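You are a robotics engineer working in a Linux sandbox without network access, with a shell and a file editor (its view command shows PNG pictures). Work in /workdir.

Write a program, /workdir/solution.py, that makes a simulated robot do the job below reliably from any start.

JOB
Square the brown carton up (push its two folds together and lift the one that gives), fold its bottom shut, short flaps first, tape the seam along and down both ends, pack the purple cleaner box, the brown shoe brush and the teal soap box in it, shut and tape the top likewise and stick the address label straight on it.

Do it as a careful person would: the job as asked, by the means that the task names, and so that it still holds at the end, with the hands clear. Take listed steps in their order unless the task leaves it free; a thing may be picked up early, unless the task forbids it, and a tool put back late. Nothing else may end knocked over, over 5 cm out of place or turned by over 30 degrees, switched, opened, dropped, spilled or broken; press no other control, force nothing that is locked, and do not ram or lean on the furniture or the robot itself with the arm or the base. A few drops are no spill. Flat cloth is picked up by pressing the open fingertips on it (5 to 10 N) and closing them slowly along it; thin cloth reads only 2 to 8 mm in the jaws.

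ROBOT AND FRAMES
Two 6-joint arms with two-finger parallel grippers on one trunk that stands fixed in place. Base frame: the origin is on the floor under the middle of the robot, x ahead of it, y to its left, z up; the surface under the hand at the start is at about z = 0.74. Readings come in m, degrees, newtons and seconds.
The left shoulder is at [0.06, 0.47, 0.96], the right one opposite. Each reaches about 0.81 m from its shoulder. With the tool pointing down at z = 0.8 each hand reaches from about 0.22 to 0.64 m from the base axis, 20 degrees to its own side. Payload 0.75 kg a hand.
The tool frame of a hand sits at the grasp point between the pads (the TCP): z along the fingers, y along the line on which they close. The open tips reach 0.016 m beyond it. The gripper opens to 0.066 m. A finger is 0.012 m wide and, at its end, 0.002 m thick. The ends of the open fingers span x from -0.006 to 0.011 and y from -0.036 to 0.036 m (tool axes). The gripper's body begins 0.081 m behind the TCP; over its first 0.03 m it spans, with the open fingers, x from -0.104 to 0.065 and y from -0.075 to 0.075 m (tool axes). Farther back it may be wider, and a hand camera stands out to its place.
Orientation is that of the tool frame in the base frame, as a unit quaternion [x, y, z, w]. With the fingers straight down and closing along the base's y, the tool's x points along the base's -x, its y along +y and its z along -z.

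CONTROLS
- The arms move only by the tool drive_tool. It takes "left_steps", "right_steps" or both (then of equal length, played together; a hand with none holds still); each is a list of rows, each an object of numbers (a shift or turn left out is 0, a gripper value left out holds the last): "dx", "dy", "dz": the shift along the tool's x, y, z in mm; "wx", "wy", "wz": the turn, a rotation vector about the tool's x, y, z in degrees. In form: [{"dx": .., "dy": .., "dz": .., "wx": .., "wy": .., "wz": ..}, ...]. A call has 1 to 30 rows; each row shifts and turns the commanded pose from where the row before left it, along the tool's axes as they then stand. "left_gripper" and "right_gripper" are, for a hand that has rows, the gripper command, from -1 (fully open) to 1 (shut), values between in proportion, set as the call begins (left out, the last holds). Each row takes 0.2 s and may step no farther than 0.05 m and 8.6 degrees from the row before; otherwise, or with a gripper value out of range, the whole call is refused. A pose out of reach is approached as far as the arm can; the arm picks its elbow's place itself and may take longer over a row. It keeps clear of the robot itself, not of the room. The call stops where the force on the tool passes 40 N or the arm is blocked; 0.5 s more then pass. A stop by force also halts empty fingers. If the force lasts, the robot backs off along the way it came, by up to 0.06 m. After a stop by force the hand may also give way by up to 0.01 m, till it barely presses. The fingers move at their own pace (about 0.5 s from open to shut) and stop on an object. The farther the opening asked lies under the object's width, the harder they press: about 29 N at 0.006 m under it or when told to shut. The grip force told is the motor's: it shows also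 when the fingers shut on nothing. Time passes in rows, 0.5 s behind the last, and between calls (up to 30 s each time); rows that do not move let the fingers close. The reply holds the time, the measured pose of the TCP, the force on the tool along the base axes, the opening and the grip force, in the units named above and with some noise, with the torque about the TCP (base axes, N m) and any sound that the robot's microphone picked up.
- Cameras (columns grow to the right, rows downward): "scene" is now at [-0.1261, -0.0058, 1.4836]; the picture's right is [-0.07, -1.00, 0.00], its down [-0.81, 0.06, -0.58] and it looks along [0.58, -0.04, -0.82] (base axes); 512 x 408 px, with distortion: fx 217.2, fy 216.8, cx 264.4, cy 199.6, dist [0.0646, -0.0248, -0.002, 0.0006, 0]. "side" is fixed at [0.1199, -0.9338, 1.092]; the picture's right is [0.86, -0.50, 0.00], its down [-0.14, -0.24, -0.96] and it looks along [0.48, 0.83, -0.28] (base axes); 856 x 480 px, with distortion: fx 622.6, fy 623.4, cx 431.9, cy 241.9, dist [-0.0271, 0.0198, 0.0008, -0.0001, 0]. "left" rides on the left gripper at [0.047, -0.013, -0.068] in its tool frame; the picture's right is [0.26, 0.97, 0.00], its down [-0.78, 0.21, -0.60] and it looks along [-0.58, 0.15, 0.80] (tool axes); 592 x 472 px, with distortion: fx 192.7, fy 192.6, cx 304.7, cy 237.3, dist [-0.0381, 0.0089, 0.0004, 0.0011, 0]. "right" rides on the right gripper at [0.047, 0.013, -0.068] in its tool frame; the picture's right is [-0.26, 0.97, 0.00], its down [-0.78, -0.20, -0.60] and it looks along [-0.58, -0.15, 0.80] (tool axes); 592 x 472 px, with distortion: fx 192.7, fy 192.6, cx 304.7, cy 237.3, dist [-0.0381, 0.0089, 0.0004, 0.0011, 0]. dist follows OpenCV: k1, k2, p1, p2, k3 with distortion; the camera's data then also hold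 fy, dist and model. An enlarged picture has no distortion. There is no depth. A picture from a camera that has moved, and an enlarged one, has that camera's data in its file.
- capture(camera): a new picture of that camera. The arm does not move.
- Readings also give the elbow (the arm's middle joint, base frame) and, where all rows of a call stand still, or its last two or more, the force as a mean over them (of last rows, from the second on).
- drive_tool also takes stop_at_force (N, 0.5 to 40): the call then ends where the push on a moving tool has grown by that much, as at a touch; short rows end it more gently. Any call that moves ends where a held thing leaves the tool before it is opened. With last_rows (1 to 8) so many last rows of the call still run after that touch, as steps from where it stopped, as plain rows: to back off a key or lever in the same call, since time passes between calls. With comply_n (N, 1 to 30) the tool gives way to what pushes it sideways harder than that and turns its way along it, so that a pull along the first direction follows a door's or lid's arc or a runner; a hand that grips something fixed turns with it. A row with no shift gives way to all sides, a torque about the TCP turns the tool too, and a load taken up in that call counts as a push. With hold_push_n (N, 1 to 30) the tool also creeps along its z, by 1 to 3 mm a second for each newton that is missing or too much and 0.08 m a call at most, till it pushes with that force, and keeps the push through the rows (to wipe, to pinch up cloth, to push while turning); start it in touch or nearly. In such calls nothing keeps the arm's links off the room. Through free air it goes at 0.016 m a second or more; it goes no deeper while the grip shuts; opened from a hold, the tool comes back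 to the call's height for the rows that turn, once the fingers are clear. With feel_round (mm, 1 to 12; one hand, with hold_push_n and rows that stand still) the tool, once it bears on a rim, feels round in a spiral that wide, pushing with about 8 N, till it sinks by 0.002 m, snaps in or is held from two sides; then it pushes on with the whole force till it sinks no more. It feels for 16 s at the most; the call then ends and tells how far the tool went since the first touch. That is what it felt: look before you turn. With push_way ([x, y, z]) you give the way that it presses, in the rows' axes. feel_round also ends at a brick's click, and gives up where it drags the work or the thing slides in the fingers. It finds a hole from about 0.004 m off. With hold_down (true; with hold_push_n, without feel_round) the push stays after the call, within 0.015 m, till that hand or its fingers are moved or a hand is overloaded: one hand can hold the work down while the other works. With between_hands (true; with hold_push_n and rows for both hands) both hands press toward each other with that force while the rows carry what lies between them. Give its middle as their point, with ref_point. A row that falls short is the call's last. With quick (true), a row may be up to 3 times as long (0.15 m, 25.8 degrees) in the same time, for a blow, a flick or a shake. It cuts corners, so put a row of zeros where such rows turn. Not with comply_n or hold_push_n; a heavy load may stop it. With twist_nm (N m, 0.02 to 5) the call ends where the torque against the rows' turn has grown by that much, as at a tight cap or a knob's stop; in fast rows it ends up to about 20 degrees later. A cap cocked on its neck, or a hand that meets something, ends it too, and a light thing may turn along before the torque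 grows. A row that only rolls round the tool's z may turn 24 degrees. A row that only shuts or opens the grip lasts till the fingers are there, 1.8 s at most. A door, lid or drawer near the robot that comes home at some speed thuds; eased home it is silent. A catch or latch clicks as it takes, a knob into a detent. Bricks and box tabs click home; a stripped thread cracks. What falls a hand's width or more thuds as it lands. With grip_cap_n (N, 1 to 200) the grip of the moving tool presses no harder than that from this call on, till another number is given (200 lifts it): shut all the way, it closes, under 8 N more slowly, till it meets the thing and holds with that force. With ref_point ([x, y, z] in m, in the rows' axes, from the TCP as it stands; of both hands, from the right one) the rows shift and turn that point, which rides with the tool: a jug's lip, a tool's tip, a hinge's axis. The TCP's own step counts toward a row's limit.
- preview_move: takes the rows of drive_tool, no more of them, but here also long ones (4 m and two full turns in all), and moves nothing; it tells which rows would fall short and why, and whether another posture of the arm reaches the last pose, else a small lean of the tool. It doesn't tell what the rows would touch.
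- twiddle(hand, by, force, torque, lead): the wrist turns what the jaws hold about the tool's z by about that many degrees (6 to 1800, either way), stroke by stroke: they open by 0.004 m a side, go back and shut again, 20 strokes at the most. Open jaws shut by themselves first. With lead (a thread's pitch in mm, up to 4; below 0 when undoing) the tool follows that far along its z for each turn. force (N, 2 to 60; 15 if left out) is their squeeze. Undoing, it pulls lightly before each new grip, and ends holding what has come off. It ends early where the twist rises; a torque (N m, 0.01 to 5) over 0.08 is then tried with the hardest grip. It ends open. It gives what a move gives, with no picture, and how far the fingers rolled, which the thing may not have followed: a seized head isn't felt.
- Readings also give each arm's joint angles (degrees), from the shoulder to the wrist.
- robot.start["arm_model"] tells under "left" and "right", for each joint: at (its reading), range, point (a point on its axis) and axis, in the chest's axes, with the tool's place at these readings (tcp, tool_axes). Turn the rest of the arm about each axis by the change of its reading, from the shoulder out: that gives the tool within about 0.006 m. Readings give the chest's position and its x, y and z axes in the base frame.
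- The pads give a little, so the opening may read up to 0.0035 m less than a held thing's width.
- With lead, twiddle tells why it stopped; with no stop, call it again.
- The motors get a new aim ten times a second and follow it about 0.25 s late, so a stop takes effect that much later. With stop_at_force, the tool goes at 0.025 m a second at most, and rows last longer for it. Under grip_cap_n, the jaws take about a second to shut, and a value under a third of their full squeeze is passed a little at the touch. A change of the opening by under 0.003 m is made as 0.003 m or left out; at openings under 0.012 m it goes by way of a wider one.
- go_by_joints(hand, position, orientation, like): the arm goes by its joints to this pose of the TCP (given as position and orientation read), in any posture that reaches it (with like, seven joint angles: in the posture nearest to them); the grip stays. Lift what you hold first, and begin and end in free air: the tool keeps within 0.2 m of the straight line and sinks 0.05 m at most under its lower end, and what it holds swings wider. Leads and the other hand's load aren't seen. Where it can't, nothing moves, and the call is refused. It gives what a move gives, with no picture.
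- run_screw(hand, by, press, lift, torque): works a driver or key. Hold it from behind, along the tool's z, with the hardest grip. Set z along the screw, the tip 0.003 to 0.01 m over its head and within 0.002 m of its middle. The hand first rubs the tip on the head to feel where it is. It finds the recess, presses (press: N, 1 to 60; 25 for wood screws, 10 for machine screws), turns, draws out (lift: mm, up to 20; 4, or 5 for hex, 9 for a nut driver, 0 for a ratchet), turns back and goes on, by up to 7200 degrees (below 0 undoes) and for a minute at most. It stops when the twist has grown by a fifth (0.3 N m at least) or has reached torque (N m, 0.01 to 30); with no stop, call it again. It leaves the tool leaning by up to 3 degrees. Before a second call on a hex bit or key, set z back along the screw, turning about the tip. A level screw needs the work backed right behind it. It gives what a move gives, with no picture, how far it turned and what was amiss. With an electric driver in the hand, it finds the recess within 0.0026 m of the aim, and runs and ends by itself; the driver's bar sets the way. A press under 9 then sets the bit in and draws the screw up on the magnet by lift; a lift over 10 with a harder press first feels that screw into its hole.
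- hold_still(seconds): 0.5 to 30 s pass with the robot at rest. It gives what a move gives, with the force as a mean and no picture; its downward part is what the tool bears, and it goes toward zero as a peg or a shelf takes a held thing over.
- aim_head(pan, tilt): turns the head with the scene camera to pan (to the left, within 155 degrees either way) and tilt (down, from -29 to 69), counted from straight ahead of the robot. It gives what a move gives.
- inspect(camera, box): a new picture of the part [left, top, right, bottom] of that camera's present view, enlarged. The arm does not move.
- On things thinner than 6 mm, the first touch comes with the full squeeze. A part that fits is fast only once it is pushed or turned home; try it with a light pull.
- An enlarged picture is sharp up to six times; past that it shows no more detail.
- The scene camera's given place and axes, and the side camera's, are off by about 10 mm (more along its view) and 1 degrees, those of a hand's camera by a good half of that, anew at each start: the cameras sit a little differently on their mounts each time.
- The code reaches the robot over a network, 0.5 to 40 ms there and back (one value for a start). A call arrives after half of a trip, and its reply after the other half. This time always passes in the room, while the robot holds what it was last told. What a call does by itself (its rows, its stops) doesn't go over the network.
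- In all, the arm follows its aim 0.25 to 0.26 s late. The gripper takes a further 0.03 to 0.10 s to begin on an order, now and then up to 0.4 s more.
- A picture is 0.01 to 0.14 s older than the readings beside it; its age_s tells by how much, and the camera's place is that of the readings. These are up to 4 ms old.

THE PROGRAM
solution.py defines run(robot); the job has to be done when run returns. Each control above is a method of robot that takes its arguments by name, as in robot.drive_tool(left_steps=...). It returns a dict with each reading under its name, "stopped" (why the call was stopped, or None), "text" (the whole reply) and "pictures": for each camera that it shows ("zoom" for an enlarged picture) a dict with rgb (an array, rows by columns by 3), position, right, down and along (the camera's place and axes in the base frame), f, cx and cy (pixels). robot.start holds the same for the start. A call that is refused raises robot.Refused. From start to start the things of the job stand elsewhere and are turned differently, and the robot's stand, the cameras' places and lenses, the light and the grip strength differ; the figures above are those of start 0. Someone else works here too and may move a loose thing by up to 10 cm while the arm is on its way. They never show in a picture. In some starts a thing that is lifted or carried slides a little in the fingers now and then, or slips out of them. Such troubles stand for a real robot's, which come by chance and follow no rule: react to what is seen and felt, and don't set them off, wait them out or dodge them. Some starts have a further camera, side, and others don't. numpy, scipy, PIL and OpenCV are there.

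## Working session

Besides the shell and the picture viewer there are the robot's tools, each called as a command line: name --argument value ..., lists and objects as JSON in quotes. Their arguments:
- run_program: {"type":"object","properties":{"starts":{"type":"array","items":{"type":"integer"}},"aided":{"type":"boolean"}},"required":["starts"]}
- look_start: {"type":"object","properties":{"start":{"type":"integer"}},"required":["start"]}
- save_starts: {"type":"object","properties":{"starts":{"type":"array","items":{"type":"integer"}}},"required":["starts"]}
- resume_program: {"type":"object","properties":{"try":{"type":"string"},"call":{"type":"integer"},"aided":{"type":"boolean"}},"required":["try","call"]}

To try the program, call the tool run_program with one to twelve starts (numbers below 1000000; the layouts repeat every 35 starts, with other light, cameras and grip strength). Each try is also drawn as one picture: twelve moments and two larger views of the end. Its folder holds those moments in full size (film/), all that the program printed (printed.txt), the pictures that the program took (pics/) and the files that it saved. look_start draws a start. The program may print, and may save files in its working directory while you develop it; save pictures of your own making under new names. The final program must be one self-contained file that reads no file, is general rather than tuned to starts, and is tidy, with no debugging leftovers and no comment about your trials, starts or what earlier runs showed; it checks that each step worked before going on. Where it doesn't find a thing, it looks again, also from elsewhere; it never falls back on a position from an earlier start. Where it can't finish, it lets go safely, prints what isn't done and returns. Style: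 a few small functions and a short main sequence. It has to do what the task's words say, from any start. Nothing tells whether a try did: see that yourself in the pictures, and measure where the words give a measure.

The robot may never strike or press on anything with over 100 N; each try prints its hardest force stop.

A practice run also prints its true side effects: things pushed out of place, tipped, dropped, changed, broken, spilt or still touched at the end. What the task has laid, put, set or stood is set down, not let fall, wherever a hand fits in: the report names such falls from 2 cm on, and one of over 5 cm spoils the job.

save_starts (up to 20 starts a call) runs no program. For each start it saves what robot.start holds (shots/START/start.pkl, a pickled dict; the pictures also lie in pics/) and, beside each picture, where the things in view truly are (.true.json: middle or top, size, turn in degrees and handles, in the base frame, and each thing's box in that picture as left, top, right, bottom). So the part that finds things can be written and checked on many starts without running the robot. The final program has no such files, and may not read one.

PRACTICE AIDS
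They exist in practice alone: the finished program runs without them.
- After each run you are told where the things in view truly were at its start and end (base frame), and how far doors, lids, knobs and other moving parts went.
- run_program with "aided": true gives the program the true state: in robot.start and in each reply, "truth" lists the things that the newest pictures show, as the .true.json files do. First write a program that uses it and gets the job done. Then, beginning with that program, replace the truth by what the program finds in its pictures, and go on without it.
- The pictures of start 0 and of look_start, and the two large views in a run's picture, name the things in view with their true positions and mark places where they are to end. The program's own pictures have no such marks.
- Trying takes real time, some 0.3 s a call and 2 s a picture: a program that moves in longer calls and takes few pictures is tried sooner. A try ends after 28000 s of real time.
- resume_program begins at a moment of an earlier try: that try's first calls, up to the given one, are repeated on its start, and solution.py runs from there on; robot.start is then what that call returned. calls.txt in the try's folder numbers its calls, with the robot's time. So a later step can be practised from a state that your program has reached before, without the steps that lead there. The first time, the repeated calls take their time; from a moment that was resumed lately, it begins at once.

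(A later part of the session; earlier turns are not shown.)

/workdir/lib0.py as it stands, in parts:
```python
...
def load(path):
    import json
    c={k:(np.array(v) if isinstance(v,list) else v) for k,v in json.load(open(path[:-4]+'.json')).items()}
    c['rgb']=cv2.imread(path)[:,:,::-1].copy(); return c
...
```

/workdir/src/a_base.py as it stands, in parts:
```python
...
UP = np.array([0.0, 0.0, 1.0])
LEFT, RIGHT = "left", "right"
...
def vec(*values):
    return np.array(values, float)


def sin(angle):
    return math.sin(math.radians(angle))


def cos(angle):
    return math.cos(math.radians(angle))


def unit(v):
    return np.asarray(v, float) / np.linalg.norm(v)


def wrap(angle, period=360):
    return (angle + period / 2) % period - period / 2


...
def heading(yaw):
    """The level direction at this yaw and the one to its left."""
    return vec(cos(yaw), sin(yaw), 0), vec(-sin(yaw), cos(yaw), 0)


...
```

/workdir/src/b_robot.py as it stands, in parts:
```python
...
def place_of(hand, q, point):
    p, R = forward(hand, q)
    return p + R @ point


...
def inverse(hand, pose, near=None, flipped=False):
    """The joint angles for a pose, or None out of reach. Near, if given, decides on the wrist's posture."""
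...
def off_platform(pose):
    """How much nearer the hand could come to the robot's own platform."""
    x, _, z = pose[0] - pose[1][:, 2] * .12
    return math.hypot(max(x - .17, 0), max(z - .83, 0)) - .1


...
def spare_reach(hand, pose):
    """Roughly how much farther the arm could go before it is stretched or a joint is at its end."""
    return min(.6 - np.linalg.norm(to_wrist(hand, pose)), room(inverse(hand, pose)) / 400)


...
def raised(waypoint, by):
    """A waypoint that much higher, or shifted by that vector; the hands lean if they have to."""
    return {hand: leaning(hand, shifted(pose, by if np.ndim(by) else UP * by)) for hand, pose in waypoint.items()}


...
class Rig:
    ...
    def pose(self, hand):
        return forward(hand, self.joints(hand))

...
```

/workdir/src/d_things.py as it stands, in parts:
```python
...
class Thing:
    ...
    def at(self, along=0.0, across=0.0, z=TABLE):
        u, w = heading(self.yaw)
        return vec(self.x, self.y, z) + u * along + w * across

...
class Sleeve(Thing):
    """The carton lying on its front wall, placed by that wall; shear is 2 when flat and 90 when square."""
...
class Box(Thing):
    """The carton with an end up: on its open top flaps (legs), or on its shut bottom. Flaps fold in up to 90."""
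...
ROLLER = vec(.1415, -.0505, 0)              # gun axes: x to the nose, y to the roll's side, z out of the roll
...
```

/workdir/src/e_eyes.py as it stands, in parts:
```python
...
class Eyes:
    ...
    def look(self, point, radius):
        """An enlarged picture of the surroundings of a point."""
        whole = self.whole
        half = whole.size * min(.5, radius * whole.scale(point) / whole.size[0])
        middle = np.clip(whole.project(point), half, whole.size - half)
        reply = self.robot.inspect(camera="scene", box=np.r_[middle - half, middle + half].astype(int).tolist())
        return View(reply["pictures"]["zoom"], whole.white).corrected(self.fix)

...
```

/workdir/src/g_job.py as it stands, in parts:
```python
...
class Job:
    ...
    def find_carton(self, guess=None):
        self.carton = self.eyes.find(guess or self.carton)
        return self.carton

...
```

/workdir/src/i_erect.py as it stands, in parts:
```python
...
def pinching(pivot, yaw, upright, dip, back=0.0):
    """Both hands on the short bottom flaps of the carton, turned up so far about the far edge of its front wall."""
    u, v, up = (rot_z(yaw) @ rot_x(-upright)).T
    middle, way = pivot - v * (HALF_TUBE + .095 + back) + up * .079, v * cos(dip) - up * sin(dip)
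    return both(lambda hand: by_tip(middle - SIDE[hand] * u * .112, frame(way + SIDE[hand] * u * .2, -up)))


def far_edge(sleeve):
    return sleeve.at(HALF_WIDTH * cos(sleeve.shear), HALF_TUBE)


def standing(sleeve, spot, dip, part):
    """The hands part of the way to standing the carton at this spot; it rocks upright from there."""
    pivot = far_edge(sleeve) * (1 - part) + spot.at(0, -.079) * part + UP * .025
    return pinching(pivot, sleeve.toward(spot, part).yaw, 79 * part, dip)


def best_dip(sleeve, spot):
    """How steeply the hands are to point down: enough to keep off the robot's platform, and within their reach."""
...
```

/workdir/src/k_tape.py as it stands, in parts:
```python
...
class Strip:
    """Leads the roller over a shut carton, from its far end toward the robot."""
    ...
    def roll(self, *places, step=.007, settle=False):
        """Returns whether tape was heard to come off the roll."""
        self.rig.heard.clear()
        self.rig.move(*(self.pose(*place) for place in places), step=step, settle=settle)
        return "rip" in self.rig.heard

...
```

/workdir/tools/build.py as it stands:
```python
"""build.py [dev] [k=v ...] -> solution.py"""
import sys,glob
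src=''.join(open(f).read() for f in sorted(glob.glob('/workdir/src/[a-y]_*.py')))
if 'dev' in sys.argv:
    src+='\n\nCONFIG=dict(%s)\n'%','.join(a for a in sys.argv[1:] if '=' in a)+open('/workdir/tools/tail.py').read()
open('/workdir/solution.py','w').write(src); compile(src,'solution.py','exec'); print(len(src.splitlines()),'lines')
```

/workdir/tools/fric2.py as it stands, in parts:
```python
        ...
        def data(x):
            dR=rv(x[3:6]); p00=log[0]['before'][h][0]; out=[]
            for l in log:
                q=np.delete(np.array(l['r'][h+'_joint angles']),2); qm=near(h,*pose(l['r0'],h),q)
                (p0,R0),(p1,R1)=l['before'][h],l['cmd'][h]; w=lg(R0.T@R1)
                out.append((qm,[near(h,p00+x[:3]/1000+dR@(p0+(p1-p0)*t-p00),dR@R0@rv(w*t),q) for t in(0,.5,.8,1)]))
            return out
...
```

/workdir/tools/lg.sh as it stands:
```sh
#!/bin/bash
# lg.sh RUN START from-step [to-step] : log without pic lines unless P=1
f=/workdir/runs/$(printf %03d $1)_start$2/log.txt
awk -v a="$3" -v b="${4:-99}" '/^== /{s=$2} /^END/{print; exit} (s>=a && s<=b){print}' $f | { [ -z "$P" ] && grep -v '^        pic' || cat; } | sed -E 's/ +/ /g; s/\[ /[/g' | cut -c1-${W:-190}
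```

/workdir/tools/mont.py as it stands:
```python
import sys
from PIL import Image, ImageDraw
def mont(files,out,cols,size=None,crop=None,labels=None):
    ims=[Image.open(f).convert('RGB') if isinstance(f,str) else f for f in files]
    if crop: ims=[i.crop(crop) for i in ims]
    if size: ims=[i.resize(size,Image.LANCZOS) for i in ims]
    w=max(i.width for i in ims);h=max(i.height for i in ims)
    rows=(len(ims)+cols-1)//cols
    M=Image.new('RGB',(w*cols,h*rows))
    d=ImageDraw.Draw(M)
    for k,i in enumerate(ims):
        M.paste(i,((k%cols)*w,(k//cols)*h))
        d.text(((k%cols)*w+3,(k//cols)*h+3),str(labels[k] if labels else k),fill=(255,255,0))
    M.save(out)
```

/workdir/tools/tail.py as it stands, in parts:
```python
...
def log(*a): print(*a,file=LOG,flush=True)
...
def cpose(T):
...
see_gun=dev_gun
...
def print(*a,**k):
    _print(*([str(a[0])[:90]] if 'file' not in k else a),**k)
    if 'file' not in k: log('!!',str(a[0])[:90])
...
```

```bash
cd /workdir/runs; grep -H "^fix" 07*/log.txt | cut -c1-260; cat ../tools/dev.py; cat ../tools/mock.py | head -120
```

```text
071_start22/log.txt:fix [ 1.104  3.065  3.774 -0.691 -0.146  0.43 ] [ 0.001  0.017 -0.689 -0.188 -0.351 -1.067] [-0.83  -0.529 -0.342  2.277 -1.005  2.826] {'left': (array([ 0.046, -0.012, -0.064]), array([[ 0.258, -0.777, -0.574],
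071_start5/log.txt:fix [-9.092 10.089  3.005  0.001  0.382 -0.489] [ 0.567  0.25   0.194  0.661 -2.409  0.181] [-0.296 -0.238  0.284 -0.909  1.22   5.139] {'left': (array([ 0.047, -0.012, -0.067]), array([[ 0.256, -0.777, -0.575],
073_start1/log.txt:fix [  0.45   -7.889 -10.446   0.153  -0.027   0.57 ] [-0.905  0.348 -0.395  1.646  1.548 -0.944] [ 1.392  0.078 -0.065 -2.486 -1.088 -0.427] [ 0.048  0.019 -0.063] edge 0.23900000000000007
073_start10/log.txt:fix [22.211 -5.56  -7.145 -0.494 -0.393  0.278] [-0.175  0.156 -0.146 -0.206  1.056 -1.369] [ 0.342 -0.406  0.253  0.209 -0.377  1.653] [ 0.05   0.016 -0.064] edge 0.23900000000000007
073_start22/log.txt:fix [ 0.687  2.286  3.85  -0.557 -0.213  0.352] [-0.036 -0.071 -0.769 -0.172 -0.303 -1.301] [-0.861 -0.59  -0.264  2.322 -1.108  2.894] [ 0.041  0.013 -0.058] edge 0.24800000000000008
073_start5/log.txt:fix [-9.563  9.831  0.958  0.1    0.253 -0.563] [ 0.574  0.304  0.122  0.733 -2.338  0.08 ] [-0.163 -0.241  0.229 -0.931  1.294  5.518] [ 0.053  0.014 -0.071] edge 0.23900000000000007
074_start22/log.txt:fix [-0.538  2.703  2.653 -0.614 -0.32   0.394] [ 0.081 -0.144 -0.658 -0.196 -0.32  -0.966] [-0.797 -0.512 -0.324  2.286 -1.032  2.908] [ 0.04   0.013 -0.059] edge 0.24800000000000008
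074_start5/log.txt:fix [-10.842  10.054   2.51    0.061   0.207  -0.539] [ 0.611 -0.026  0.329  0.732 -2.483  0.031] [-0.36  -0.292  0.335 -0.868  1.15   5.003] [ 0.053  0.014 -0.071] edge 0.23900000000000007
074_start6/log.txt:fix [13.868 -0.413 -0.923  0.388  0.608 -0.033] [ 0.28   0.449 -0.396 -0.079 -0.843 -4.349] [ 0.256 -0.407  0.347 -0.792 -0.844  0.622] [ 0.055  0.01  -0.063] edge 0.39500000000000024
"""loads the parts of the program into one namespace"""
import glob,sys,pickle,json,numpy as np,cv2
np.set_printoptions(precision=3,suppress=True,linewidth=200)
sys.path.insert(0,'/workdir/tools')
for _f in sorted(glob.glob('/workdir/src/[a-y]_*.py')): exec(compile(open(_f).read(),_f,'exec'))
from mont import mont
from PIL import Image
PAL=np.array([(90,130,200),(235,235,235),(20,20,20),(190,160,110),(255,140,0),(255,0,0),(160,0,200),(0,200,160),(110,50,20)],np.uint8)
def loadpic(path):
    c=json.load(open(path[:-4]+'.json')); c['rgb']=cv2.imread(path)[:,:,::-1].copy(); return c
def draw(view,*sets,kinds=False,k=1):
    im=cv2.resize(PAL[view.kind] if kinds else view.rgb,None,fx=k,fy=k,interpolation=cv2.INTER_NEAREST if kinds else cv2.INTER_CUBIC)
    for solids,col in zip(sets,((0,255,0),(255,255,0),(0,255,255))):
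        for c in solids:
            px=np.round((np.clip(view.project(c),-4000,4000)*k+(k-1)/2)*16).astype(np.int32); cv2.polylines(im,[cv2.convexHull(px)],True,col,1,cv2.LINE_AA,4)
    return im
def show(ims,cols=3,labels=None,out='/workdir/view/m1.png'): mont([Image.fromarray(i) for i in ims],out,cols,labels=labels)
from dev import *
import dev,inspect,collections
L=pickle.load(open('layouts.pkl','rb'))
def layout(s):
    o={k:(getattr(dev,v[0])(**v[1]) if isinstance(v,tuple) else v) for k,v in L[s].items()}
    if o['label'].x-.045-o['edge']<.235 or s in(5,7): o['edge']-=.05
    if s==5: o['gun']=Gun(.424,-.369,-7)
    if o['y0']<0 or s==21: o['y0']=min(.3,max(.1,o['gun'].y+.68))
    return o
def surf(solids):
    out=[]
    for c in solids:
        o,a,b,d=c[0],c[4]-c[0],c[2]-c[0],c[1]-c[0]
        g=cuboid(*[np.linspace(0,1,2+int(np.linalg.norm(e)/.012)) for e in(a,b,d)]); out.append(o+g@np.array([a,b,d]))
    return np.vstack(out)
def handpts(w): return np.vstack([cuboid((-.004,.009),(-w/2-.002,w/2+.002),(.016,)),cuboid((-.024,.028),(-w/2-.025,w/2+.025),(-.039,)),cuboid((-.03,0,.03),np.linspace(-.075,.075,5),(-.081,-.11)),cuboid((-.11,-.07,.062),(-.025,.025),(-.072,-.145)),cuboid((-.025,.025),(-.025,.025),(-.17,-.2,-.23))])
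GUNP=np.vstack([np.vstack(np.linspace(HANDLE[:4],HANDLE[4:],8)),ROLL[::2],NOSE[::4],cuboid((.128,),(-.023,),(-.025,.025))])
class MRig(Rig):
    def __init__(s,o):
        s.o=o; s.heard=[]; s.t=0; s.w={LEFT:OPEN,RIGHT:OPEN}; s.log=[]; s.gun=None
        s.arms={h:Arm(h,{f'{h}_joint angles':np.insert(inverse(h,REST[h]),2,0)}) for h in SIDE}
    def joints(s,h): return s.arms[h].joints
    def width(s,h): return s.w[h]
    def touch(s,w): s.move(w); s.t+=4; return {h:0 for h in w}
    def holds(s): return True
    def wait(s,t): s.t+=t
    def grip(s,w):
        s.t+=1.1; s.w.update(w)
        if RIGHT in w and w[RIGHT]>0: s.gun=None
    def take(s,hands,a,b):
        s.grip({h:(a+b)/2+.004*(b>.02) for h in hands})
        if a==.016: s.gun=gun_in_tool(SAG,0,.004,0,.006)
    def jump(s,h,p,flipped=False): s.arms[h].joints=inverse(h,p,flipped=flipped); s.arms[h].flipped=flipped; s.t+=3
    def follow(s,paths,jaws,settle):
        s.w.update(jaws or {}); n=max(map(len,paths.values())); s.t+=.2*n+.5+.7*settle; s.heard.append('rip'); job=s.job
        fr=[f for f in inspect.stack(0)[1:9]]; kind=fr[0].function; where=[f'{f.function}:{f.lineno}' for f in fr[1:] if f.function not in('approach','roll','swing','attempt','<module>','att')][:1]
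        o=s.o; P={}
        if job.carton: P['carton']=surf(job.carton.solids())
        P['feeder']=o['label'].with_feeder() if 'label' not in where[0] else Thing(*o['label'].at(.038)[:2],o['label'].yaw,(.118,.12,.075)).points(); P['leaflet']=cuboid((0,),np.arange(-.45,.05,.02)+o['y0']-.2,np.arange(0,.27,.02)); P['leaflet']=P['leaflet']+vec(o['edge']+.44,0,TABLE)+np.outer(P['leaflet'][:,2],(.3,0,0))
        if s.gun is None and job.gun: P['gun']=job.gun.points()
        if job.clutter is not None: P['clutter']=job.clutter
        if job.goods: P['goods']=np.vstack([g.points() for g in job.goods.values()])
        m=collections.defaultdict(lambda:9)
        for i in range(1,n):
            pose={h:forward(h,paths[h][i] if h in paths else s.arms[h].joints) for h in SIDE}; hp={h:handpts(s.w[h])@pose[h][1].T+pose[h][0] for h in SIDE}
            if s.gun: G=(GUNP@s.gun[1].T+s.gun[0])@pose[RIGHT][1].T+pose[RIGHT][0]
            for h in paths:
                for k,p in P.items(): m[k+h[0]]=min(m[k+h[0]],hand_clearance(pose[h],s.w[h],p))
                on=hp[h][hp[h][:,0]>o['edge']]
                if len(on): m['table'+h[0]]=min(m['table'+h[0]],on[:,2].min()-TABLE)
                x,_,z=pose[h][0]-pose[h][1][:,2]*.12; m['platform'+h[0]]=min(m['platform'+h[0]],math.hypot(max(x-.17,0),max(z-.83,0))-.075)
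                m['limit'+h[0]]=min(m['limit'+h[0]],room(paths[h][i])/1000+.001)
                m['step'+h[0]]=min(m['step'+h[0]],.03-np.abs(paths[h][i]-paths[h][i-1]).max()/1000)
                if h==RIGHT and s.gun:
                    for k,p in P.items(): m[k+'G']=min(m[k+'G'],np.sqrt(((G[:,None]-p[None,::2])**2).sum(2).min())-.007)
            m['hands']=min(m['hands'],min(hand_clearance(pose[LEFT],s.w[LEFT],hp[RIGHT]),hand_clearance(pose[RIGHT],s.w[RIGHT],hp[LEFT]))-.012)
            if s.gun: m['gunleft']=min(m['gunleft'],hand_clearance(pose[LEFT],s.w[LEFT],G))
        for h,p in paths.items(): s.arms[h].joints=p[-1]
        s.log.append((where[0],kind,n,dict(m),{h:p[-1] for h,p in paths.items()},s.t))
class MEyes:
    def find(s,g,reach=.3): return g
class MRobot:
    class Refused(Exception): pass
SAG=30
dev.see_gun=lambda job:(job.rig.gun[0]+job.rig.gun[1]@ROLLER,job.rig.gun[1])
dev.bare_places=lambda job:[]
def att(job,step,*a): return step(job,*a)
dev.attempt=att
def go(s):
    o=layout(s); job=Job.__new__(Job); job.robot=MRobot; job.rig=MRig(o); job.rig.job=job; job.eyes=MEyes(); job.put_back=None
    job.carton=job.gun=job.clutter=None; job.goods={}
    for p in SHOWN: job.rig.swing({h:shown_pose(h,*p) for h in SIDE})
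    job.rig.swing(REST)
    job.edge=o['edge']; job.label=o['label']; job.gun=o['gun']; job.carton=o['card']; job.goods={g.name:o[g.name] for g in(CLEANER,BRUSH,SOAP)}
    job.clutter=np.vstack([cuboid(np.arange(.07,.33,.01)+job.edge,np.arange(.1,.36,.01)+o['y0'],(TABLE+.04,)),cuboid(np.arange(.2,.42,.01)+job.edge,np.arange(.55,.75,.01)+o['y0'],(TABLE+.04,))])
    job.err=None; job.spots=[]; job.times=[]; job.parked=None
    for name,step,*a in STEPS[1:]:
        try: step(job,*a)
        except Failed as e:
            import traceback; job.err=f"{name}: {e} @ "+' '.join(f'{f.name}:{f.lineno}' for f in traceback.extract_tb(e.__traceback__)[1:-1]); break
        job.times.append(round(job.rig.t))
        if step in(turn_to_work,turn_over): job.spots.append((round(float(job.carton.y),2),job.carton.yaw))
        if step is clear_table: job.parked={k[:4]:(round(g.x,2),round(g.y,2),g.yaw) for k,g in job.goods.items()}
    return job
if __name__=='__main__':
    S=eval(sys.argv[1]) if len(sys.argv)>1 else range(35); flags=collections.defaultdict(list)
    if len(sys.argv)>3: SAG=float(sys.argv[3])
    import multiprocessing as mp
    def work(s):
        job=go(s); return (job.edge,job.label,job.gun,job.err,job.times,job.parked,job.rig.log,job.spots)
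    for s,r in zip(S,mp.Pool(2).map(work,S)):
        job=Job.__new__(Job); job.rig=MEyes(); job.edge,job.label,job.gun,job.err,job.times,job.parked,job.rig.log,spots=r; print(s,job.edge,'sq %.2f'%squaring_spot(job).y,spots,job.err or job.times[-1],'drawn' if any('draw_out' in l[0] for l in job.rig.log) else '')
        for where,kind,n,m,q,t in job.rig.log:
            if len(sys.argv)>2 and sys.argv[2] in where: print('   ',where,kind,n,*[np.round(x).astype(int) for x in q.values()],{k:round(v*1000) for k,v in m.items() if v<.012})
            for k,v in m.items():
                if (where.split(':')[0],k[:-1]) in(('take_good','goods'),('slide_flat','table'),('feel_table','table'),('square_up','table'),('take_gun','gun'),('lay_gun_down','gun'),('draw_out','goods'),('set_down','goods')) and kind=='move': continue
                if v<.004 and not(k.startswith('carton') and kind=='move'): flags[where,kind,k].append((s,round(v*1000)))
    if len(S)==1: print(job.times,job.parked)
    for k,v in flags.items(): print(*k,len(v),sorted(v,key=lambda x:x[1])[:3])
```

```bash
cd /workdir/tools; cat v.py; ./lg.sh 74 6 0 0 | tail -12; ls ../runs/074_start6/pics | head -40
```

```text
"""v.py RUN [kind] [idx list] [cols] [scale] -> view/m1.png"""
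import sys,glob; sys.path.insert(0,'/workdir/tools')
from mont import mont
from PIL import Image
run=sorted(glob.glob("/workdir/runs/*"))[-1] if sys.argv[1]=="last" else sorted(glob.glob(f"/workdir/runs/{int(sys.argv[1]):03d}_*"))[0] if sys.argv[1].isdigit() else sys.argv[1]
kind=sys.argv[2] if len(sys.argv)>2 else 'zoom'
f=sorted(glob.glob(f'{run}/film/*.png')) if kind=='film' else sorted(glob.glob(f'{run}/pics/*{kind}.png')) if not kind.startswith('/') else sorted(glob.glob(f'{run}{kind}'))
idx=eval(sys.argv[3]) if len(sys.argv)>3 and sys.argv[3]!='-' else range(len(f))
f=[f[i] for i in idx if -len(f)<=i<len(f)]
cols=int(sys.argv[4]) if len(sys.argv)>4 else 3
sc=float(sys.argv[5]) if len(sys.argv)>5 else .7
ims=[Image.open(x).convert('RGB') for x in f]; ims=[i.resize((int(i.width*sc),int(i.height*sc)),Image.LANCZOS) for i in ims]
mont(ims,'/workdir/view/m1.png',cols,labels=[x.split('/')[-1][:-4] for x in f]); print(len(f),run)
 29 29.9 calibrate:4 d11 L[0 -1 2] w66 F11 R[1 0 1] w66 F12 
 32 36.5 calibrate:4 d30 L[19 10 -26] w66 F4 R[20 -10 -25] w66 F4 
 33 39.8 calibrate:4 d13 L[0 1 -2] w66 F6 R[0 0 -2] w66 F6 
 36 46.7 survey:8 d30 L[-5 -27 -7] w66 F10 R[-4 31 -5] w66 F11 
 37 47.6 survey:8 d2 L[-1 -1 -2] w66 F11 R[-1 0 -1] w66 F11 
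 find pic21 survey:12 label (0.620 0.079 0) err[1 -3] 0 z0.815 tilt0 0.1s
 find pic22 survey:13 cleaner box (0.425 0.076 -90) err[3 -1] 0 z0.761 tilt0 0.1s
 find pic23 survey:13 shoe brush (0.492 0.112 -90) err[3 -1] 1 z0.756 tilt0 0.1s
 find pic24 survey:13 soap box (0.557 0.098 86) err[2 -3] 0 z0.754 tilt0 0.1s
 find pic25 survey:14 tape gun (0.576 -0.496 23) err[-3 5] 0 z0.769 tilt0 0.1s
 find pic26 survey:15 carton (0.506 -0.121 -90) err[37 4 -33] | c[0.468 -0.199 0.779] yaw-49.7 uz-0.28 vz0.78 th90 0.1s
END 246 228.8 c[0.493 -0.085 0.818] yaw-96.2 uz-0.00 vz-0.00 th89 bt-13
000_left.json
000_left.png
000_right.json
000_right.png
000_scene.json
000_scene.png
000_side.json
000_side.png
002_scene.json
002_scene.png
003_right.json
003_right.png
007_right.json
007_right.png
010_zoom.json
010_zoom.png
011_zoom.json
011_zoom.png
013_zoom.json
013_zoom.png
014_zoom.json
014_zoom.png
017_zoom.json
017_zoom.png
018_zoom.json
018_zoom.png
020_zoom.json
020_zoom.png
021_zoom.json
021_zoom.png
024_zoom.json
024_zoom.png
025_zoom.json
025_zoom.png
027_zoom.json
027_zoom.png
028_zoom.json
028_zoom.png
030_zoom.json
030_zoom.png
```

```bash
cd /workdir/tools; python v.py runs/../../runs/074_start6 zoom "[18,19,20]" 3 0.8 2>/dev/null || python v.py /workdir/runs/074_start6 zoom "[18,19,20]" 3 0.8
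```

```text
3 /workdir/runs/074_start6
```

View /workdir/view/m1.png

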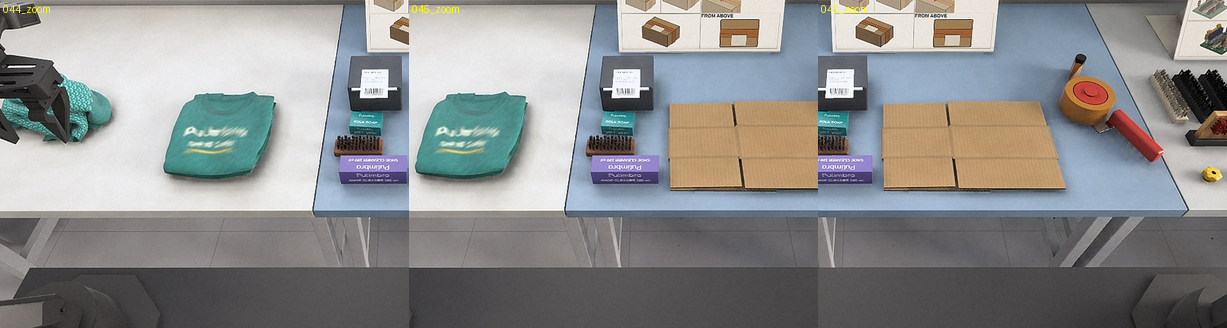

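```bash
cd /workdir/tools; cat > t11.py <<'E'
from dev import *
for edge,sl in((.239,Sleeve(.336,.039,-84,shear=90)),(.239,Sleeve(.344,-.1,-90,shear=90)),(.285,Sleeve(.39,-.05,-90,shear=90)),(.335,Sleeve(.44,-.08,-90,shear=90)),(.335,Sleeve(.45,.05,-84,shear=90))):
    spot=Box(edge+.105,-.01,-90); print(edge,sl.x,sl.y,sl.yaw,'best',best_dip(sl,spot))
    for dip in range(24,70,6):
        a=pinching(far_edge(sl),sl.yaw,0,dip,.035); b=raised(standing(sl,spot,dip,1),.045); c=standing(sl,spot,dip,1)
        print('  ',dip,*[f"{1000*off_platform(p):.0f}/{1000*spare_reach(h,p):.0f}" for w in(a,c,b) for h,p in w.items()],np.round(inverse(LEFT,c[LEFT]) if inverse(LEFT,c[LEFT]) is not None else 0),np.round(a[LEFT][0],3))
E
python t11.py; grep -n "out of reach" ../runs/074_start5/log.txt | cut -c1-400
```

```text
0.239 0.336 0.039 -84 best 60
   24 -54/46 -54/50 235/102 235/107 274/79 274/87 [48. 16. 81. 17. 84. 43.] [0.182 0.138 0.828]
   30 -42/56 -42/63 238/92 238/95 277/70 277/75 [46. 19. 77. 21. 89. 40.] [0.183 0.138 0.829]
   36 -30/69 -30/78 240/81 240/83 278/62 278/64 [44. 22. 74. 26. 94. 38.] [0.184 0.138 0.831]
   42 -20/84 -20/98 242/69 242/71 279/51 279/53 [43. 25. 71. 29. 98. 36.] [0.185 0.138 0.832]
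   48 -10/103 -10/123 242/58 242/60 278/41 278/42 [ 41.  29.  68.  33. 103.  35.] [0.186 0.138 0.833]
   54 -1/119 -1/131 242/48 242/49 277/31 277/33 [ 40.  32.  65.  37. 107.  33.] [0.188 0.138 0.834]
   60 6/119 6/134 241/38 241/39 275/23 275/24 [ 39.  35.  63.  41. 111.  30.] [0.189 0.138 0.834]
   66 12/121 12/136 239/28 239/29 271/15 271/16 [ 38.  38.  60.  46. 115.  27.] [0.191 0.138 0.835]
0.239 0.344 -0.1 -90 best 60
   24 -54/74 -54/7 235/102 235/107 274/79 274/87 [48. 16. 81. 17. 84. 43.] [0.201 0.015 0.828]
   30 -42/81 -42/20 238/92 238/95 277/70 277/75 [46. 19. 77. 21. 89. 40.] [0.202 0.015 0.829]
   36 -30/88 -30/36 240/81 240/83 278/62 278/64 [44. 22. 74. 26. 94. 38.] [0.203 0.015 0.831]
   42 -20/94 -20/56 242/69 242/71 279/51 279/53 [43. 25. 71. 29. 98. 36.] [0.204 0.015 0.832]
   48 -10/99 -10/72 242/58 242/60 278/41 278/42 [ 41.  29.  68.  33. 103.  35.] [0.206 0.015 0.833]
   54 -1/103 -1/74 242/48 242/49 277/31 277/33 [ 40.  32.  65.  37. 107.  33.] [0.207 0.014 0.834]
   60 6/106 6/77 241/38 241/39 275/23 275/24 [ 39.  35.  63.  41. 111.  30.] [0.209 0.014 0.834]
   66 12/108 12/81 239/28 239/29 271/15 271/16 [ 38.  38.  60.  46. 115.  27.] [0.21  0.014 0.835]
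0.285 0.39 -0.05 -90 best 58
   24 -54/67 -54/26 259/74 259/86 297/52 297/64 [44. 23. 71. 17. 88. 40.] [0.247 0.065 0.828]
   30 -42/80 -42/40 264/63 264/74 301/42 301/53 [42. 26. 66. 21. 94. 38.] [0.248 0.065 0.829]
   36 -30/96 -30/56 268/52 268/64 303/32 303/44 [41. 30. 62. 25. 99. 37.] [0.249 0.065 0.831]
   42 -20/109 -20/76 271/43 271/54 305/24 305/35 [ 39.  34.  57.  29. 105.  36.] [0.25  0.065 0.832]
   48 -10/114 -10/101 273/34 273/43 306/17 306/25 [ 38.  37.  53.  33. 110.  35.] [0.252 0.065 0.833]
   54 -0/118 -0/104 274/26 274/31 306/13 306/14 [ 37.  41.  49.  38. 115.  35.] [0.253 0.064 0.834]
   60 9/120 9/108 274/18 274/20 304/11 305/4 [ 36.  45.  44.  43. 119.  34.] [0.255 0.064 0.834]
   66 18/122 18/113 273/7 273/10 301/10 303/-1 [ 35.  49.  40.  48. 123.  33.] [0.256 0.064 0.835]
0.335 0.44 -0.08 -90 best 50
   24 -50/79 -50/15 291/40 291/52 325/20 325/31 [40. 31. 56. 17. 95. 37.] [0.297 0.035 0.828]
   30 -36/86 -36/29 297/28 297/39 329/15 330/19 [ 39.  36.  50.  21. 101.  37.] [0.298 0.035 0.829]
   36 -22/92 -22/46 302/16 302/27 331/13 333/14 [ 37.  41.  42.  25. 108.  37.] [0.299 0.035 0.831]
   42 -9/97 -9/68 306/6 306/17 332/13 334/14 [ 36.  47.  34.  30. 115.  38.] [0.3   0.035 0.832]
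   48 5/101 5/95 309/-4 309/7 332/13 334/13 [ 35.  55.  21.  37. 124.  42.] [0.302 0.035 0.833]
   54 18/104 18/100 311/-248 311/-2 331/14 334/14 0 [0.303 0.034 0.834]
   60 30/105 30/106 313/-248 313/-248 330/13 333/13 0 [0.305 0.034 0.834]
   66 43/105 43/112 313/-248 313/-248 328/13 331/13 0 [0.306 0.034 0.835]
0.335 0.45 0.05 -84 best 50
   24 -51/42 -36/53 291/40 291/52 325/20 325/31 [40. 31. 56. 17. 95. 37.] [0.296 0.149 0.828]
   30 -37/55 -22/69 297/28 297/39 329/15 330/19 [ 39.  36.  50.  21. 101.  37.] [0.297 0.149 0.829]
   36 -24/72 -8/89 302/16 302/27 331/13 333/14 [ 37.  41.  42.  25. 108.  37.] [0.298 0.149 0.831]
   42 -10/92 6/112 306/6 306/17 332/13 334/14 [ 36.  47.  34.  30. 115.  38.] [0.299 0.149 0.832]
   48 3/119 20/115 309/-4 309/7 332/13 334/13 [ 35.  55.  21.  37. 124.  42.] [0.3   0.149 0.833]
   54 16/126 33/118 311/-248 311/-2 331/14 334/14 0 [0.302 0.149 0.834]
   60 28/131 47/118 313/-248 313/-248 330/13 333/13 0 [0.303 0.149 0.834]
   66 41/136 60/118 313/-248 313/-248 328/13 331/13 0 [0.305 0.149 0.835]
216: 236  221.8 stand_up:9           d5  L[-2 -3  8] w40 F10 R[-3  2  8] w40 F5 out of reach, approached as far as the arm can: row 5 (row 5: the arm would meet the robot's body; short by 0.003 m and 0.0 degrees) out of reach, approached as far as the arm can: row 5 (row 5: the arm would meet the robot's body; short by 0.01 m and 0.0 degrees) 
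218:!! stand_up: a pose is out of reach
232: 251  235.7 stand_up:9           d5  L[-1  0  7] w40 F11 R[0 0 2] w40 F5 out of reach, approached as far as the arm can: row 5 (row 5: the arm would meet the robot's body; short by 0.005 m and 0.0 degrees) 
234:!! stand_up: a pose is out of reach
```

```bash
cd /workdir/tools; python v.py 75 zoom "[6,7,9,12,15,26]" 3 0.9
```

```text
6 /workdir/runs/075_start22
```

View /workdir/view/m1.png

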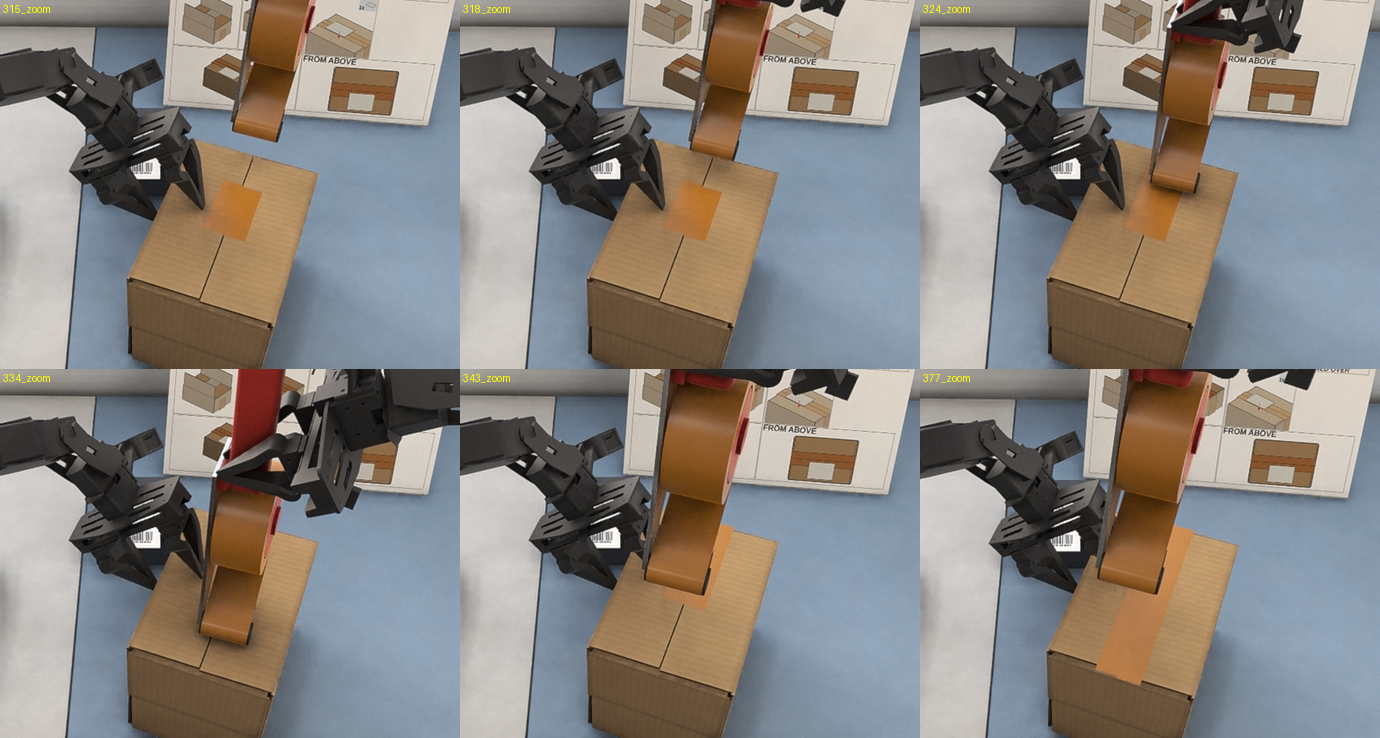

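```bash
cd /workdir/tools; cat > t12.py <<'E'
from dev import *
f=open('/workdir/runs/075_start22/data.pkl','rb'); D=[]
while True:
    try: D.append(pickle.load(f))
    except EOFError: break
pt=vec(.167,.034,.092); u,w=heading(-19); B=np.array([u,w,UP])
for n,who,h,name,rows,goal,way,bias,cmd,q,F,T,st in D:
    if h==RIGHT and n>=273 and cmd is not None:
        lev=np.degrees([place_of(h,q+d,pt)-place_of(h,q,pt) for d in np.eye(6)])
        print(n,who,'q',np.round(q).astype(int),'q-goal',np.round(q-goal,1),'way',way.astype(int),'bias',np.round(bias,1),'lev',np.round(lev[:,2],2),'lag',np.round(1000*B@(place_of(h,q,pt)-place_of(h,goal,pt))).astype(int),'F',np.round(B@F).astype(int))
print(np.round(B@lev.T,2))
E
python t12.py | sed -E 's/ +/ /g; s/\[ /[/g'
```

```text
273 tack:4 q [32 4 83 39 56 -54] q-goal [0.1 1. -0.2 -0.8 0.3 0.7] way [1 -1 1 1 -1 -1] bias [0.2 0.3 -0.1 0.1 -0.1 0.1] lev [0. -0.46 -0.37 0.11 -0.06 0.02] lag [0 -3 -8] F [12 14 3]
274 tack:4 q [32 3 83 40 56 -55] q-goal [0.1 0.1 0. 0. 0.1 -0.1] way [1 -1 1 1 -1 -1] bias [0.1 -0.7 0.1 0.9 -0.5 -0.6] lev [0. -0.46 -0.38 0.11 -0.07 0.02] lag [-1 0 -1] F [10 12 1]
275 tack:5 q [40 -1 101 46 38 -61] q-goal [-0.1 -2.1 -0.1 0.3 -0.6 1. ] way [1 -1 1 -1 -1 1] bias [0.1 -0.7 0.1 0.9 -0.5 -0.6] lev [0. -0.46 -0.4 0.1 -0.06 0.02] lag [0 5 19] F [9 9 8]
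276 tack:6 q [39 3 68 29 64 -37] q-goal [0. -0.8 1.9 0.3 -0.7 -0.5] way [-1 1 -1 -1 1 1] bias [0.1 -0.7 0.1 0.9 -0.5 -0.6] lev [0. -0.46 -0.38 0.09 -0.1 0.02] lag [-3 -3 -5] F [-9 -13 -17]
280 e2:3 q [28 11 77 45 54 -63] q-goal [-0. -0.3 0.5 0. -0.4 -0.1] way [-1 1 1 1 -1 -1] bias [0.1 -0.7 0.1 0.9 -0.5 -0.6] lev [0. -0.51 -0.4 0.12 -0.07 0.02] lag [0 -1 0] F [2 2 3]
283 e2:4 q [28 11 82 48 50 -68] q-goal [0. -0.3 0.4 0.3 -0.1 -0.6] way [1 1 1 1 -1 -1] bias [0.1 -0.7 0.1 0.9 -0.5 -0.6] lev [0. -0.51 -0.39 0.12 -0.06 0.02] lag [-1 0 1] F [2 1 2]
286 e2:6 q [28 12 84 48 50 -69] q-goal [0. -0.5 -0.4 0.8 -0.3 0.5] way [1 1 1 -1 -1 -1] bias [0.1 -0.7 0.1 0.9 -0.5 -0.6] lev [0. -0.51 -0.39 0.11 -0.05 0.02] lag [-1 6 9] F [8 7 12]
289 e2:6 q [32 6 91 47 46 -68] q-goal [-0.1 -1.1 0.2 0.5 -0.3 0.1] way [1 -1 1 -1 -1 1] bias [0.1 -0.7 0.1 0.9 -0.5 -0.6] lev [0. -0.49 -0.4 0.1 -0.06 0.01] lag [0 2 10] F [12 12 4]
292 e2:6 q [37 2 97 45 42 -64] q-goal [-0.1 -1. -0. 0.1 -0.1 0.4] way [1 -1 1 -1 -1 1] bias [0.1 -0.7 0.1 0.9 -0.5 -0.6] lev [0. -0.47 -0.4 0.09 -0.07 0.01] lag [0 1 9] F [11 11 3]
295 e2:6 q [42 -2 101 41 37 -59] q-goal [-0.3 -1. -0.1 -0.2 0.1 0.6] way [1 -1 1 -1 -1 1] bias [0.1 -0.7 0.1 0.9 -0.5 -0.6] lev [0. -0.46 -0.41 0.08 -0.08 0.01] lag [1 0 8] F [8 12 3]
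298 e2:6 q [48 -6 105 37 33 -52] q-goal [-0.3 -0.9 0. 0.7 0.1 -0.3] way [1 -1 1 -1 -1 1] bias [0.1 -0.7 0.1 0.9 -0.5 -0.6] lev [0. -0.45 -0.42 0.07 -0.09 0.01] lag [0 1 8] F [8 12 3]
301 e2:6 q [55 -8 108 28 29 -41] q-goal [-0. -0.8 -0.2 0.4 0. 0.1] way [1 -1 1 -1 -1 1] bias [0.1 -0.7 0.1 0.9 -0.5 -0.6] lev [0. -0.45 -0.43 0.05 -0.11 0.01] lag [-2 2 8] F [6 13 3]
304 e2:7 q [55 -9 105 26 31 -38] q-goal [0.2 -0.3 0.4 0.5 0.3 -0.2] way [1 -1 -1 -1 1 1] bias [0.1 -0.7 0.1 0.9 -0.5 -0.6] lev [0. -0.45 -0.44 0.06 -0.12 0.02] lag [-4 -3 -1] F [-1 2 -14]
307 e2:8 q [55 -7 81 16 51 -25] q-goal [0.3 -0.1 0.3 0.6 0.5 -0.3] way [1 1 -1 -1 1 1] bias [0.1 -0.7 0.1 0.9 -0.5 -0.6] lev [0. -0.45 -0.43 0.06 -0.14 0.02] lag [-6 -2 -2] F [-4 -12 -15]
311 e2:3 q [28 11 76 44 55 -62] q-goal [-0.1 -0.5 0.7 -0. 0.1 0.1] way [-1 1 -1 1 1 -1] bias [0.1 -0.7 0.1 0.9 -0.5 -0.6] lev [0. -0.51 -0.39 0.12 -0.07 0.02] lag [-2 -4 -1] F [-13 -11 -12]
314 e2:4 q [28 12 80 45 53 -64] q-goal [-0. -0.6 0.8 0.4 -0.3 -0.3] way [1 1 1 1 -1 -1] bias [0.1 -0.7 0.1 0.9 -0.5 -0.6] lev [0. -0.51 -0.38 0.12 -0.06 0.02] lag [-2 -1 1] F [2 1 3]
315 e2:4 q [28 12 80 44 53 -64] q-goal [0.2 0. 0.9 -0.1 -0.4 -0. ] way [1 1 0 0 0 0] bias [0.1 -0.1 -0.2 0.7 -0.4 -0.5] lev [0. -0.5 -0.38 0.11 -0.05 0.02] lag [-3 -2 -6] F [-10 -12 -10]
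316 e2:4 q [28 13 78 44 54 -64] q-goal [-0. 0.2 -0.3 -0.2 0.5 0.1] way [0 1 0 0 0 0] bias [0.1 -0.1 -1.1 0.8 -0. -0.5] lev [0. -0.51 -0.38 0.11 -0.06 0.02] lag [-1 -1 -1] F [-13 -11 -11]
319 e2:6 q [28 13 80 44 52 -66] q-goal [-0.4 -1. -1.5 1.9 -0.5 0.3] way [0 1 1 -1 -1 -1] bias [0.1 -0.1 -1.1 0.8 -0. -0.5] lev [0. -0.51 -0.38 0.1 -0.05 0.02] lag [4 14 22] F [6 6 16]
322 e2:6 q [32 8 87 41 49 -64] q-goal [-0.2 -1.2 -1.6 0.4 0.2 0.7] way [1 -1 1 -1 -1 1] bias [0.1 -0.1 -1.1 0.8 -0. -0.5] lev [0. -0.49 -0.38 0.09 -0.06 0.01] lag [4 8 21] F [11 10 8]
325 e2:6 q [37 3 93 40 45 -60] q-goal [-0.3 -1.3 -1.3 0.4 0.4 0.7] way [1 -1 1 -1 -1 1] bias [0.1 -0.1 -1.1 0.8 -0. -0.5] lev [0. -0.47 -0.39 0.09 -0.06 0.01] lag [3 7 20] F [10 11 7]
328 e2:6 q [42 -1 98 36 41 -55] q-goal [-0.2 -1.1 -1.5 0.1 0.3 0.8] way [1 -1 1 -1 -1 1] bias [0.1 -0.1 -1.1 0.8 -0. -0.5] lev [0. -0.45 -0.4 0.08 -0.08 0.01] lag [3 8 19] F [9 10 8]
331 e2:6 q [48 -4 102 31 37 -48] q-goal [-0.2 -1.2 -1.5 -0. 0.5 0.9] way [1 -1 1 -1 -1 1] bias [0.1 -0.1 -1.1 0.8 -0. -0.5] lev [0. -0.44 -0.4 0.07 -0.09 0.01] lag [1 8 19] F [7 11 7]
334 e2:6 q [54 -7 105 25 34 -38] q-goal [-0.5 -1.1 -1.5 1. 0.5 -0. ] way [1 -1 1 -1 -1 1] bias [0.1 -0.1 -1.1 0.8 -0. -0.5] lev [0. -0.44 -0.41 0.05 -0.1 0.01] lag [1 9 19] F [7 12 7]
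337 e2:7 q [55 -7 101 24 36 -35] q-goal [-0.3 0.1 -1. 0.6 1.4 -0.6] way [1 -1 -1 -1 1 1] bias [0.1 -0.1 -1.1 0.8 -0. -0.5] lev [0. -0.45 -0.42 0.06 -0.11 0.02] lag [-1 -1 4] F [-1 1 -13]
340 e2:8 q [54 -5 78 17 55 -24] q-goal [-0.4 0.3 -0.3 1.2 0.5 -0.8] way [1 1 -1 -1 1 1] bias [0.1 -0.1 -1.1 0.8 -0. -0.5] lev [0. -0.45 -0.41 0.06 -0.13 0.02] lag [-2 0 -1] F [-3 -12 -15]
[[-0.45 0.02 -0.06 -0.32 -0.1 -0.17]
 [0.07 0.08 -0.21 0.08 -0.3 0.01]
 [0. -0.45 -0.41 0.06 -0.13 0.02]]
```

```bash
cd /workdir/tools; cat > exp.py <<'E'
def true_roller(job):
    spy=job.robot; box=job.carton; job.eyes.look(box.at(z=box.top+.04),.2); T=spy.T; k=T.get('red tape gun'); c=cpose(T)
    if not(k and c and 'handles' in k): return None
    yaw=wrap(math.degrees(math.atan2(c[1][1,0],c[1][0,0]))+45,180)-45; ut,wt=heading(yaw); a=unit(vec(*k['centre'])-k['handles'][0])
    n=unit(np.cross(-wt,a)); ang=math.atan2(.0175,.0936); a2=a*math.cos(ang)-n*math.sin(ang); b2=np.cross(-wt,a2)
    r=k['centre']+a2*ROLLER[0]+b2*ROLLER[1]-c[0]-UP*.048
    return vec(r@ut,r@wt,r[2]),math.degrees(math.asin(a2@wt)),math.degrees(math.asin(a2@ut))
def probe(job,held,tag):
    spy=job.robot; box=job.carton; u,w=heading(box.yaw); B=np.array([u,w,UP]); p,R=job.rig.pose(RIGHT); t=true_roller(job)
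    log(f'   P pic{spy.pics} {tag} est{np.round(1000*B@(p+R@held[0]-box.at(z=box.top))).astype(int)}',t and f"TRUE{np.round(1000*t[0]).astype(int)} tilt{t[1]:.0f} lean{t[2]:.0f}")
    return t and t[0]
def e3(job):
    rig=job.rig; s=Strip(job)
    for off,over in((.014,.02),(-.014,.02),(.019,.02),(0,.008),(-.019,.02),(0,.013),(0,.028)):
        s.roll((.098,.05,0,off),step=.03); s.roll((.098,.022,0,off),step=.03,settle=True); t=probe(job,s.held,f'near {off} {over}')
        across=2*off-t[1]-.35*over; z=.022-(t[2]-.011)-over
        for a in(.098,.06,.02,-.02,-.06,-.1):
            s.roll((a,z,0,across),step=.008); t=probe(job,s.held,f'{a}'); across+=off-t[1]
        s.roll((-.1,.03,0,off),step=.01); s.roll((-.1,.14,0,off),(-.05,.14,0,-.1),step=.03); s.held=see_gun(job); job.find_carton()
E
python build.py dev src=75 exp=\"e3\"; python fake.py 5 x 2>&1 | tail -3
```

```text
1882 lines
park: the cleaner box did not get to its place
park: the cleaner box did not get to its place
Not done: clear the work place; square the carton up; stand it on its top flaps; fold the 
```

resume_program --try "075_start22" --call 278 --aided true

```text
start 22: the program ran to its end; ended at 441 s after 145 calls; force stops 0; side effects: pk carton back bottom is still touched; pk gun is still touched; picture: runs/076_start22/film.png
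truly, at the start (base frame, m): brown carton middle [0.418, -0.253, 0.742], turned -94.0 degrees; purple cleaner box middle [0.32, -0.041, 0.761], turned -96.0 degrees; brown carton inside top [0.379, -0.251, 0.818], turned -94.0 degrees; brown shoe brush middle [0.452, -0.056, 0.756], turned -54.0 degrees; teal soap box middle [0.448, 0.081, 0.754], turned 78.0 degrees; address label middle [0.545, 0.013, 0.815], turned -89.0 degrees; brown carton back wall middle [0.408, -0.403, 0.751], turned to 178.0 degrees (shut 90.0, open 0.0); brown carton back bottom flap middle [0.325, -0.397, 0.751], turned to 0.0 degrees (shut 90.0, open 0.0); brown carton back top flap middle [0.492, -0.409, 0.751], turned to 0.0 degrees (shut 90.0, open 0.0); brown carton front bottom flap middle [0.335, -0.248, 0.742], turned to 0.0 degrees (shut 90.0, open 0.0); brown carton left wall middle [0.421, -0.218, 0.748], turned to 2.0 degrees (shut 90.0, open 0.0); brown carton left bottom flap middle [0.341, -0.213, 0.748], turned to 0.0 degrees (shut 90.0, open 0.0); brown carton front top flap middle [0.502, -0.259, 0.742], turned to 0.0 degrees (shut 90.0, open 0.0); brown carton left top flap middle [0.5, -0.224, 0.748], turned to 0.0 degrees (shut 90.0, open 0.0); folded teal t-shirt middle [0.428, 0.313, 0.771], turned -89.0 degrees; folded teal t-shirt middle [0.431, 0.317, 0.75], turned -91.0 degrees
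truly, at the end (base frame, m): brown carton middle [0.321, -0.162, 0.861], turned -20.0 degrees; purple cleaner box middle [0.416, 0.491, 0.761], turned 1.0 degrees; brown carton inside top [0.348, -0.09, 0.901], turned -20.0 degrees; brown shoe brush middle [0.557, 0.52, 0.756], turned -88.0 degrees; teal soap box middle [0.292, 0.527, 0.754], turned 90.0 degrees; address label middle [0.545, 0.013, 0.815], turned -89.0 degrees; brown carton back bottom flap middle [0.364, -0.055, 0.907], turned to 90.8 degrees (shut 90.0, open 0.0); brown carton back wall middle [0.377, -0.019, 0.861], turned to 91.1 degrees (shut 90.0, open 0.0); red tape gun middle [0.326, -0.187, 1.197], turned 37.0 degrees; brown carton right bottom flap middle [0.419, -0.116, 0.896], turned to 100.5 degrees (shut 90.0, open 0.0); brown carton front bottom flap middle [0.335, -0.126, 0.908], turned to 89.1 degrees (shut 90.0, open 0.0); brown carton left bottom flap middle [0.28, -0.066, 0.899], turned to 96.3 degrees (shut 90.0, open 0.0); brown carton back top flap middle [0.377, -0.018, 0.778], turned to -1.2 degrees (shut 90.0, open 0.0); brown carton right wall middle [0.454, -0.129, 0.861], turned to 88.9 degrees (shut 90.0, open 0.0); brown carton left wall middle [0.244, -0.052, 0.861], turned to 88.9 degrees (shut 90.0, open 0.0); brown carton right top flap middle [0.454, -0.129, 0.781], turned to -0.0 degrees (shut 90.0, open 0.0)
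truly, parts that move: brown carton back wall turns from 90 (shut) to 0 (open) degrees: 178 at the start, 91 to 178 on the way, 91.1 at the end; brown carton back bottom flap turns from 90 (shut) to 0 (open) degrees: 0 at the start, 0 to 90.8 on the way, 90.8 at the end; brown carton back top flap turns from 90 (shut) to 0 (open) degrees: 0 at the start, -2 to 0.2 on the way, -1.2 at the end; brown carton front bottom flap turns from 90 (shut) to 0 (open) degrees: 0 at the start, -1.2 to 90.8 on the way, 89.1 at the end; brown carton left wall turns from 90 (shut) to 0 (open) degrees: 2 at the start, 2 to 89 on the way, 88.9 at the end; brown carton left bottom flap turns from 90 (shut) to 0 (open) degrees: 0 at the start, 0 to 98.7 on the way, 96.3 at the end; brown carton front top flap turns from 90 (shut) to 0 (open) degrees: 0 at the start, 0 to 3.2 on the way, 3.1 at the end; brown carton left top flap turns from 90 (shut) to 0 (open) degrees: 0 at the start, 0 to 0 on the way, -0 at the end
```

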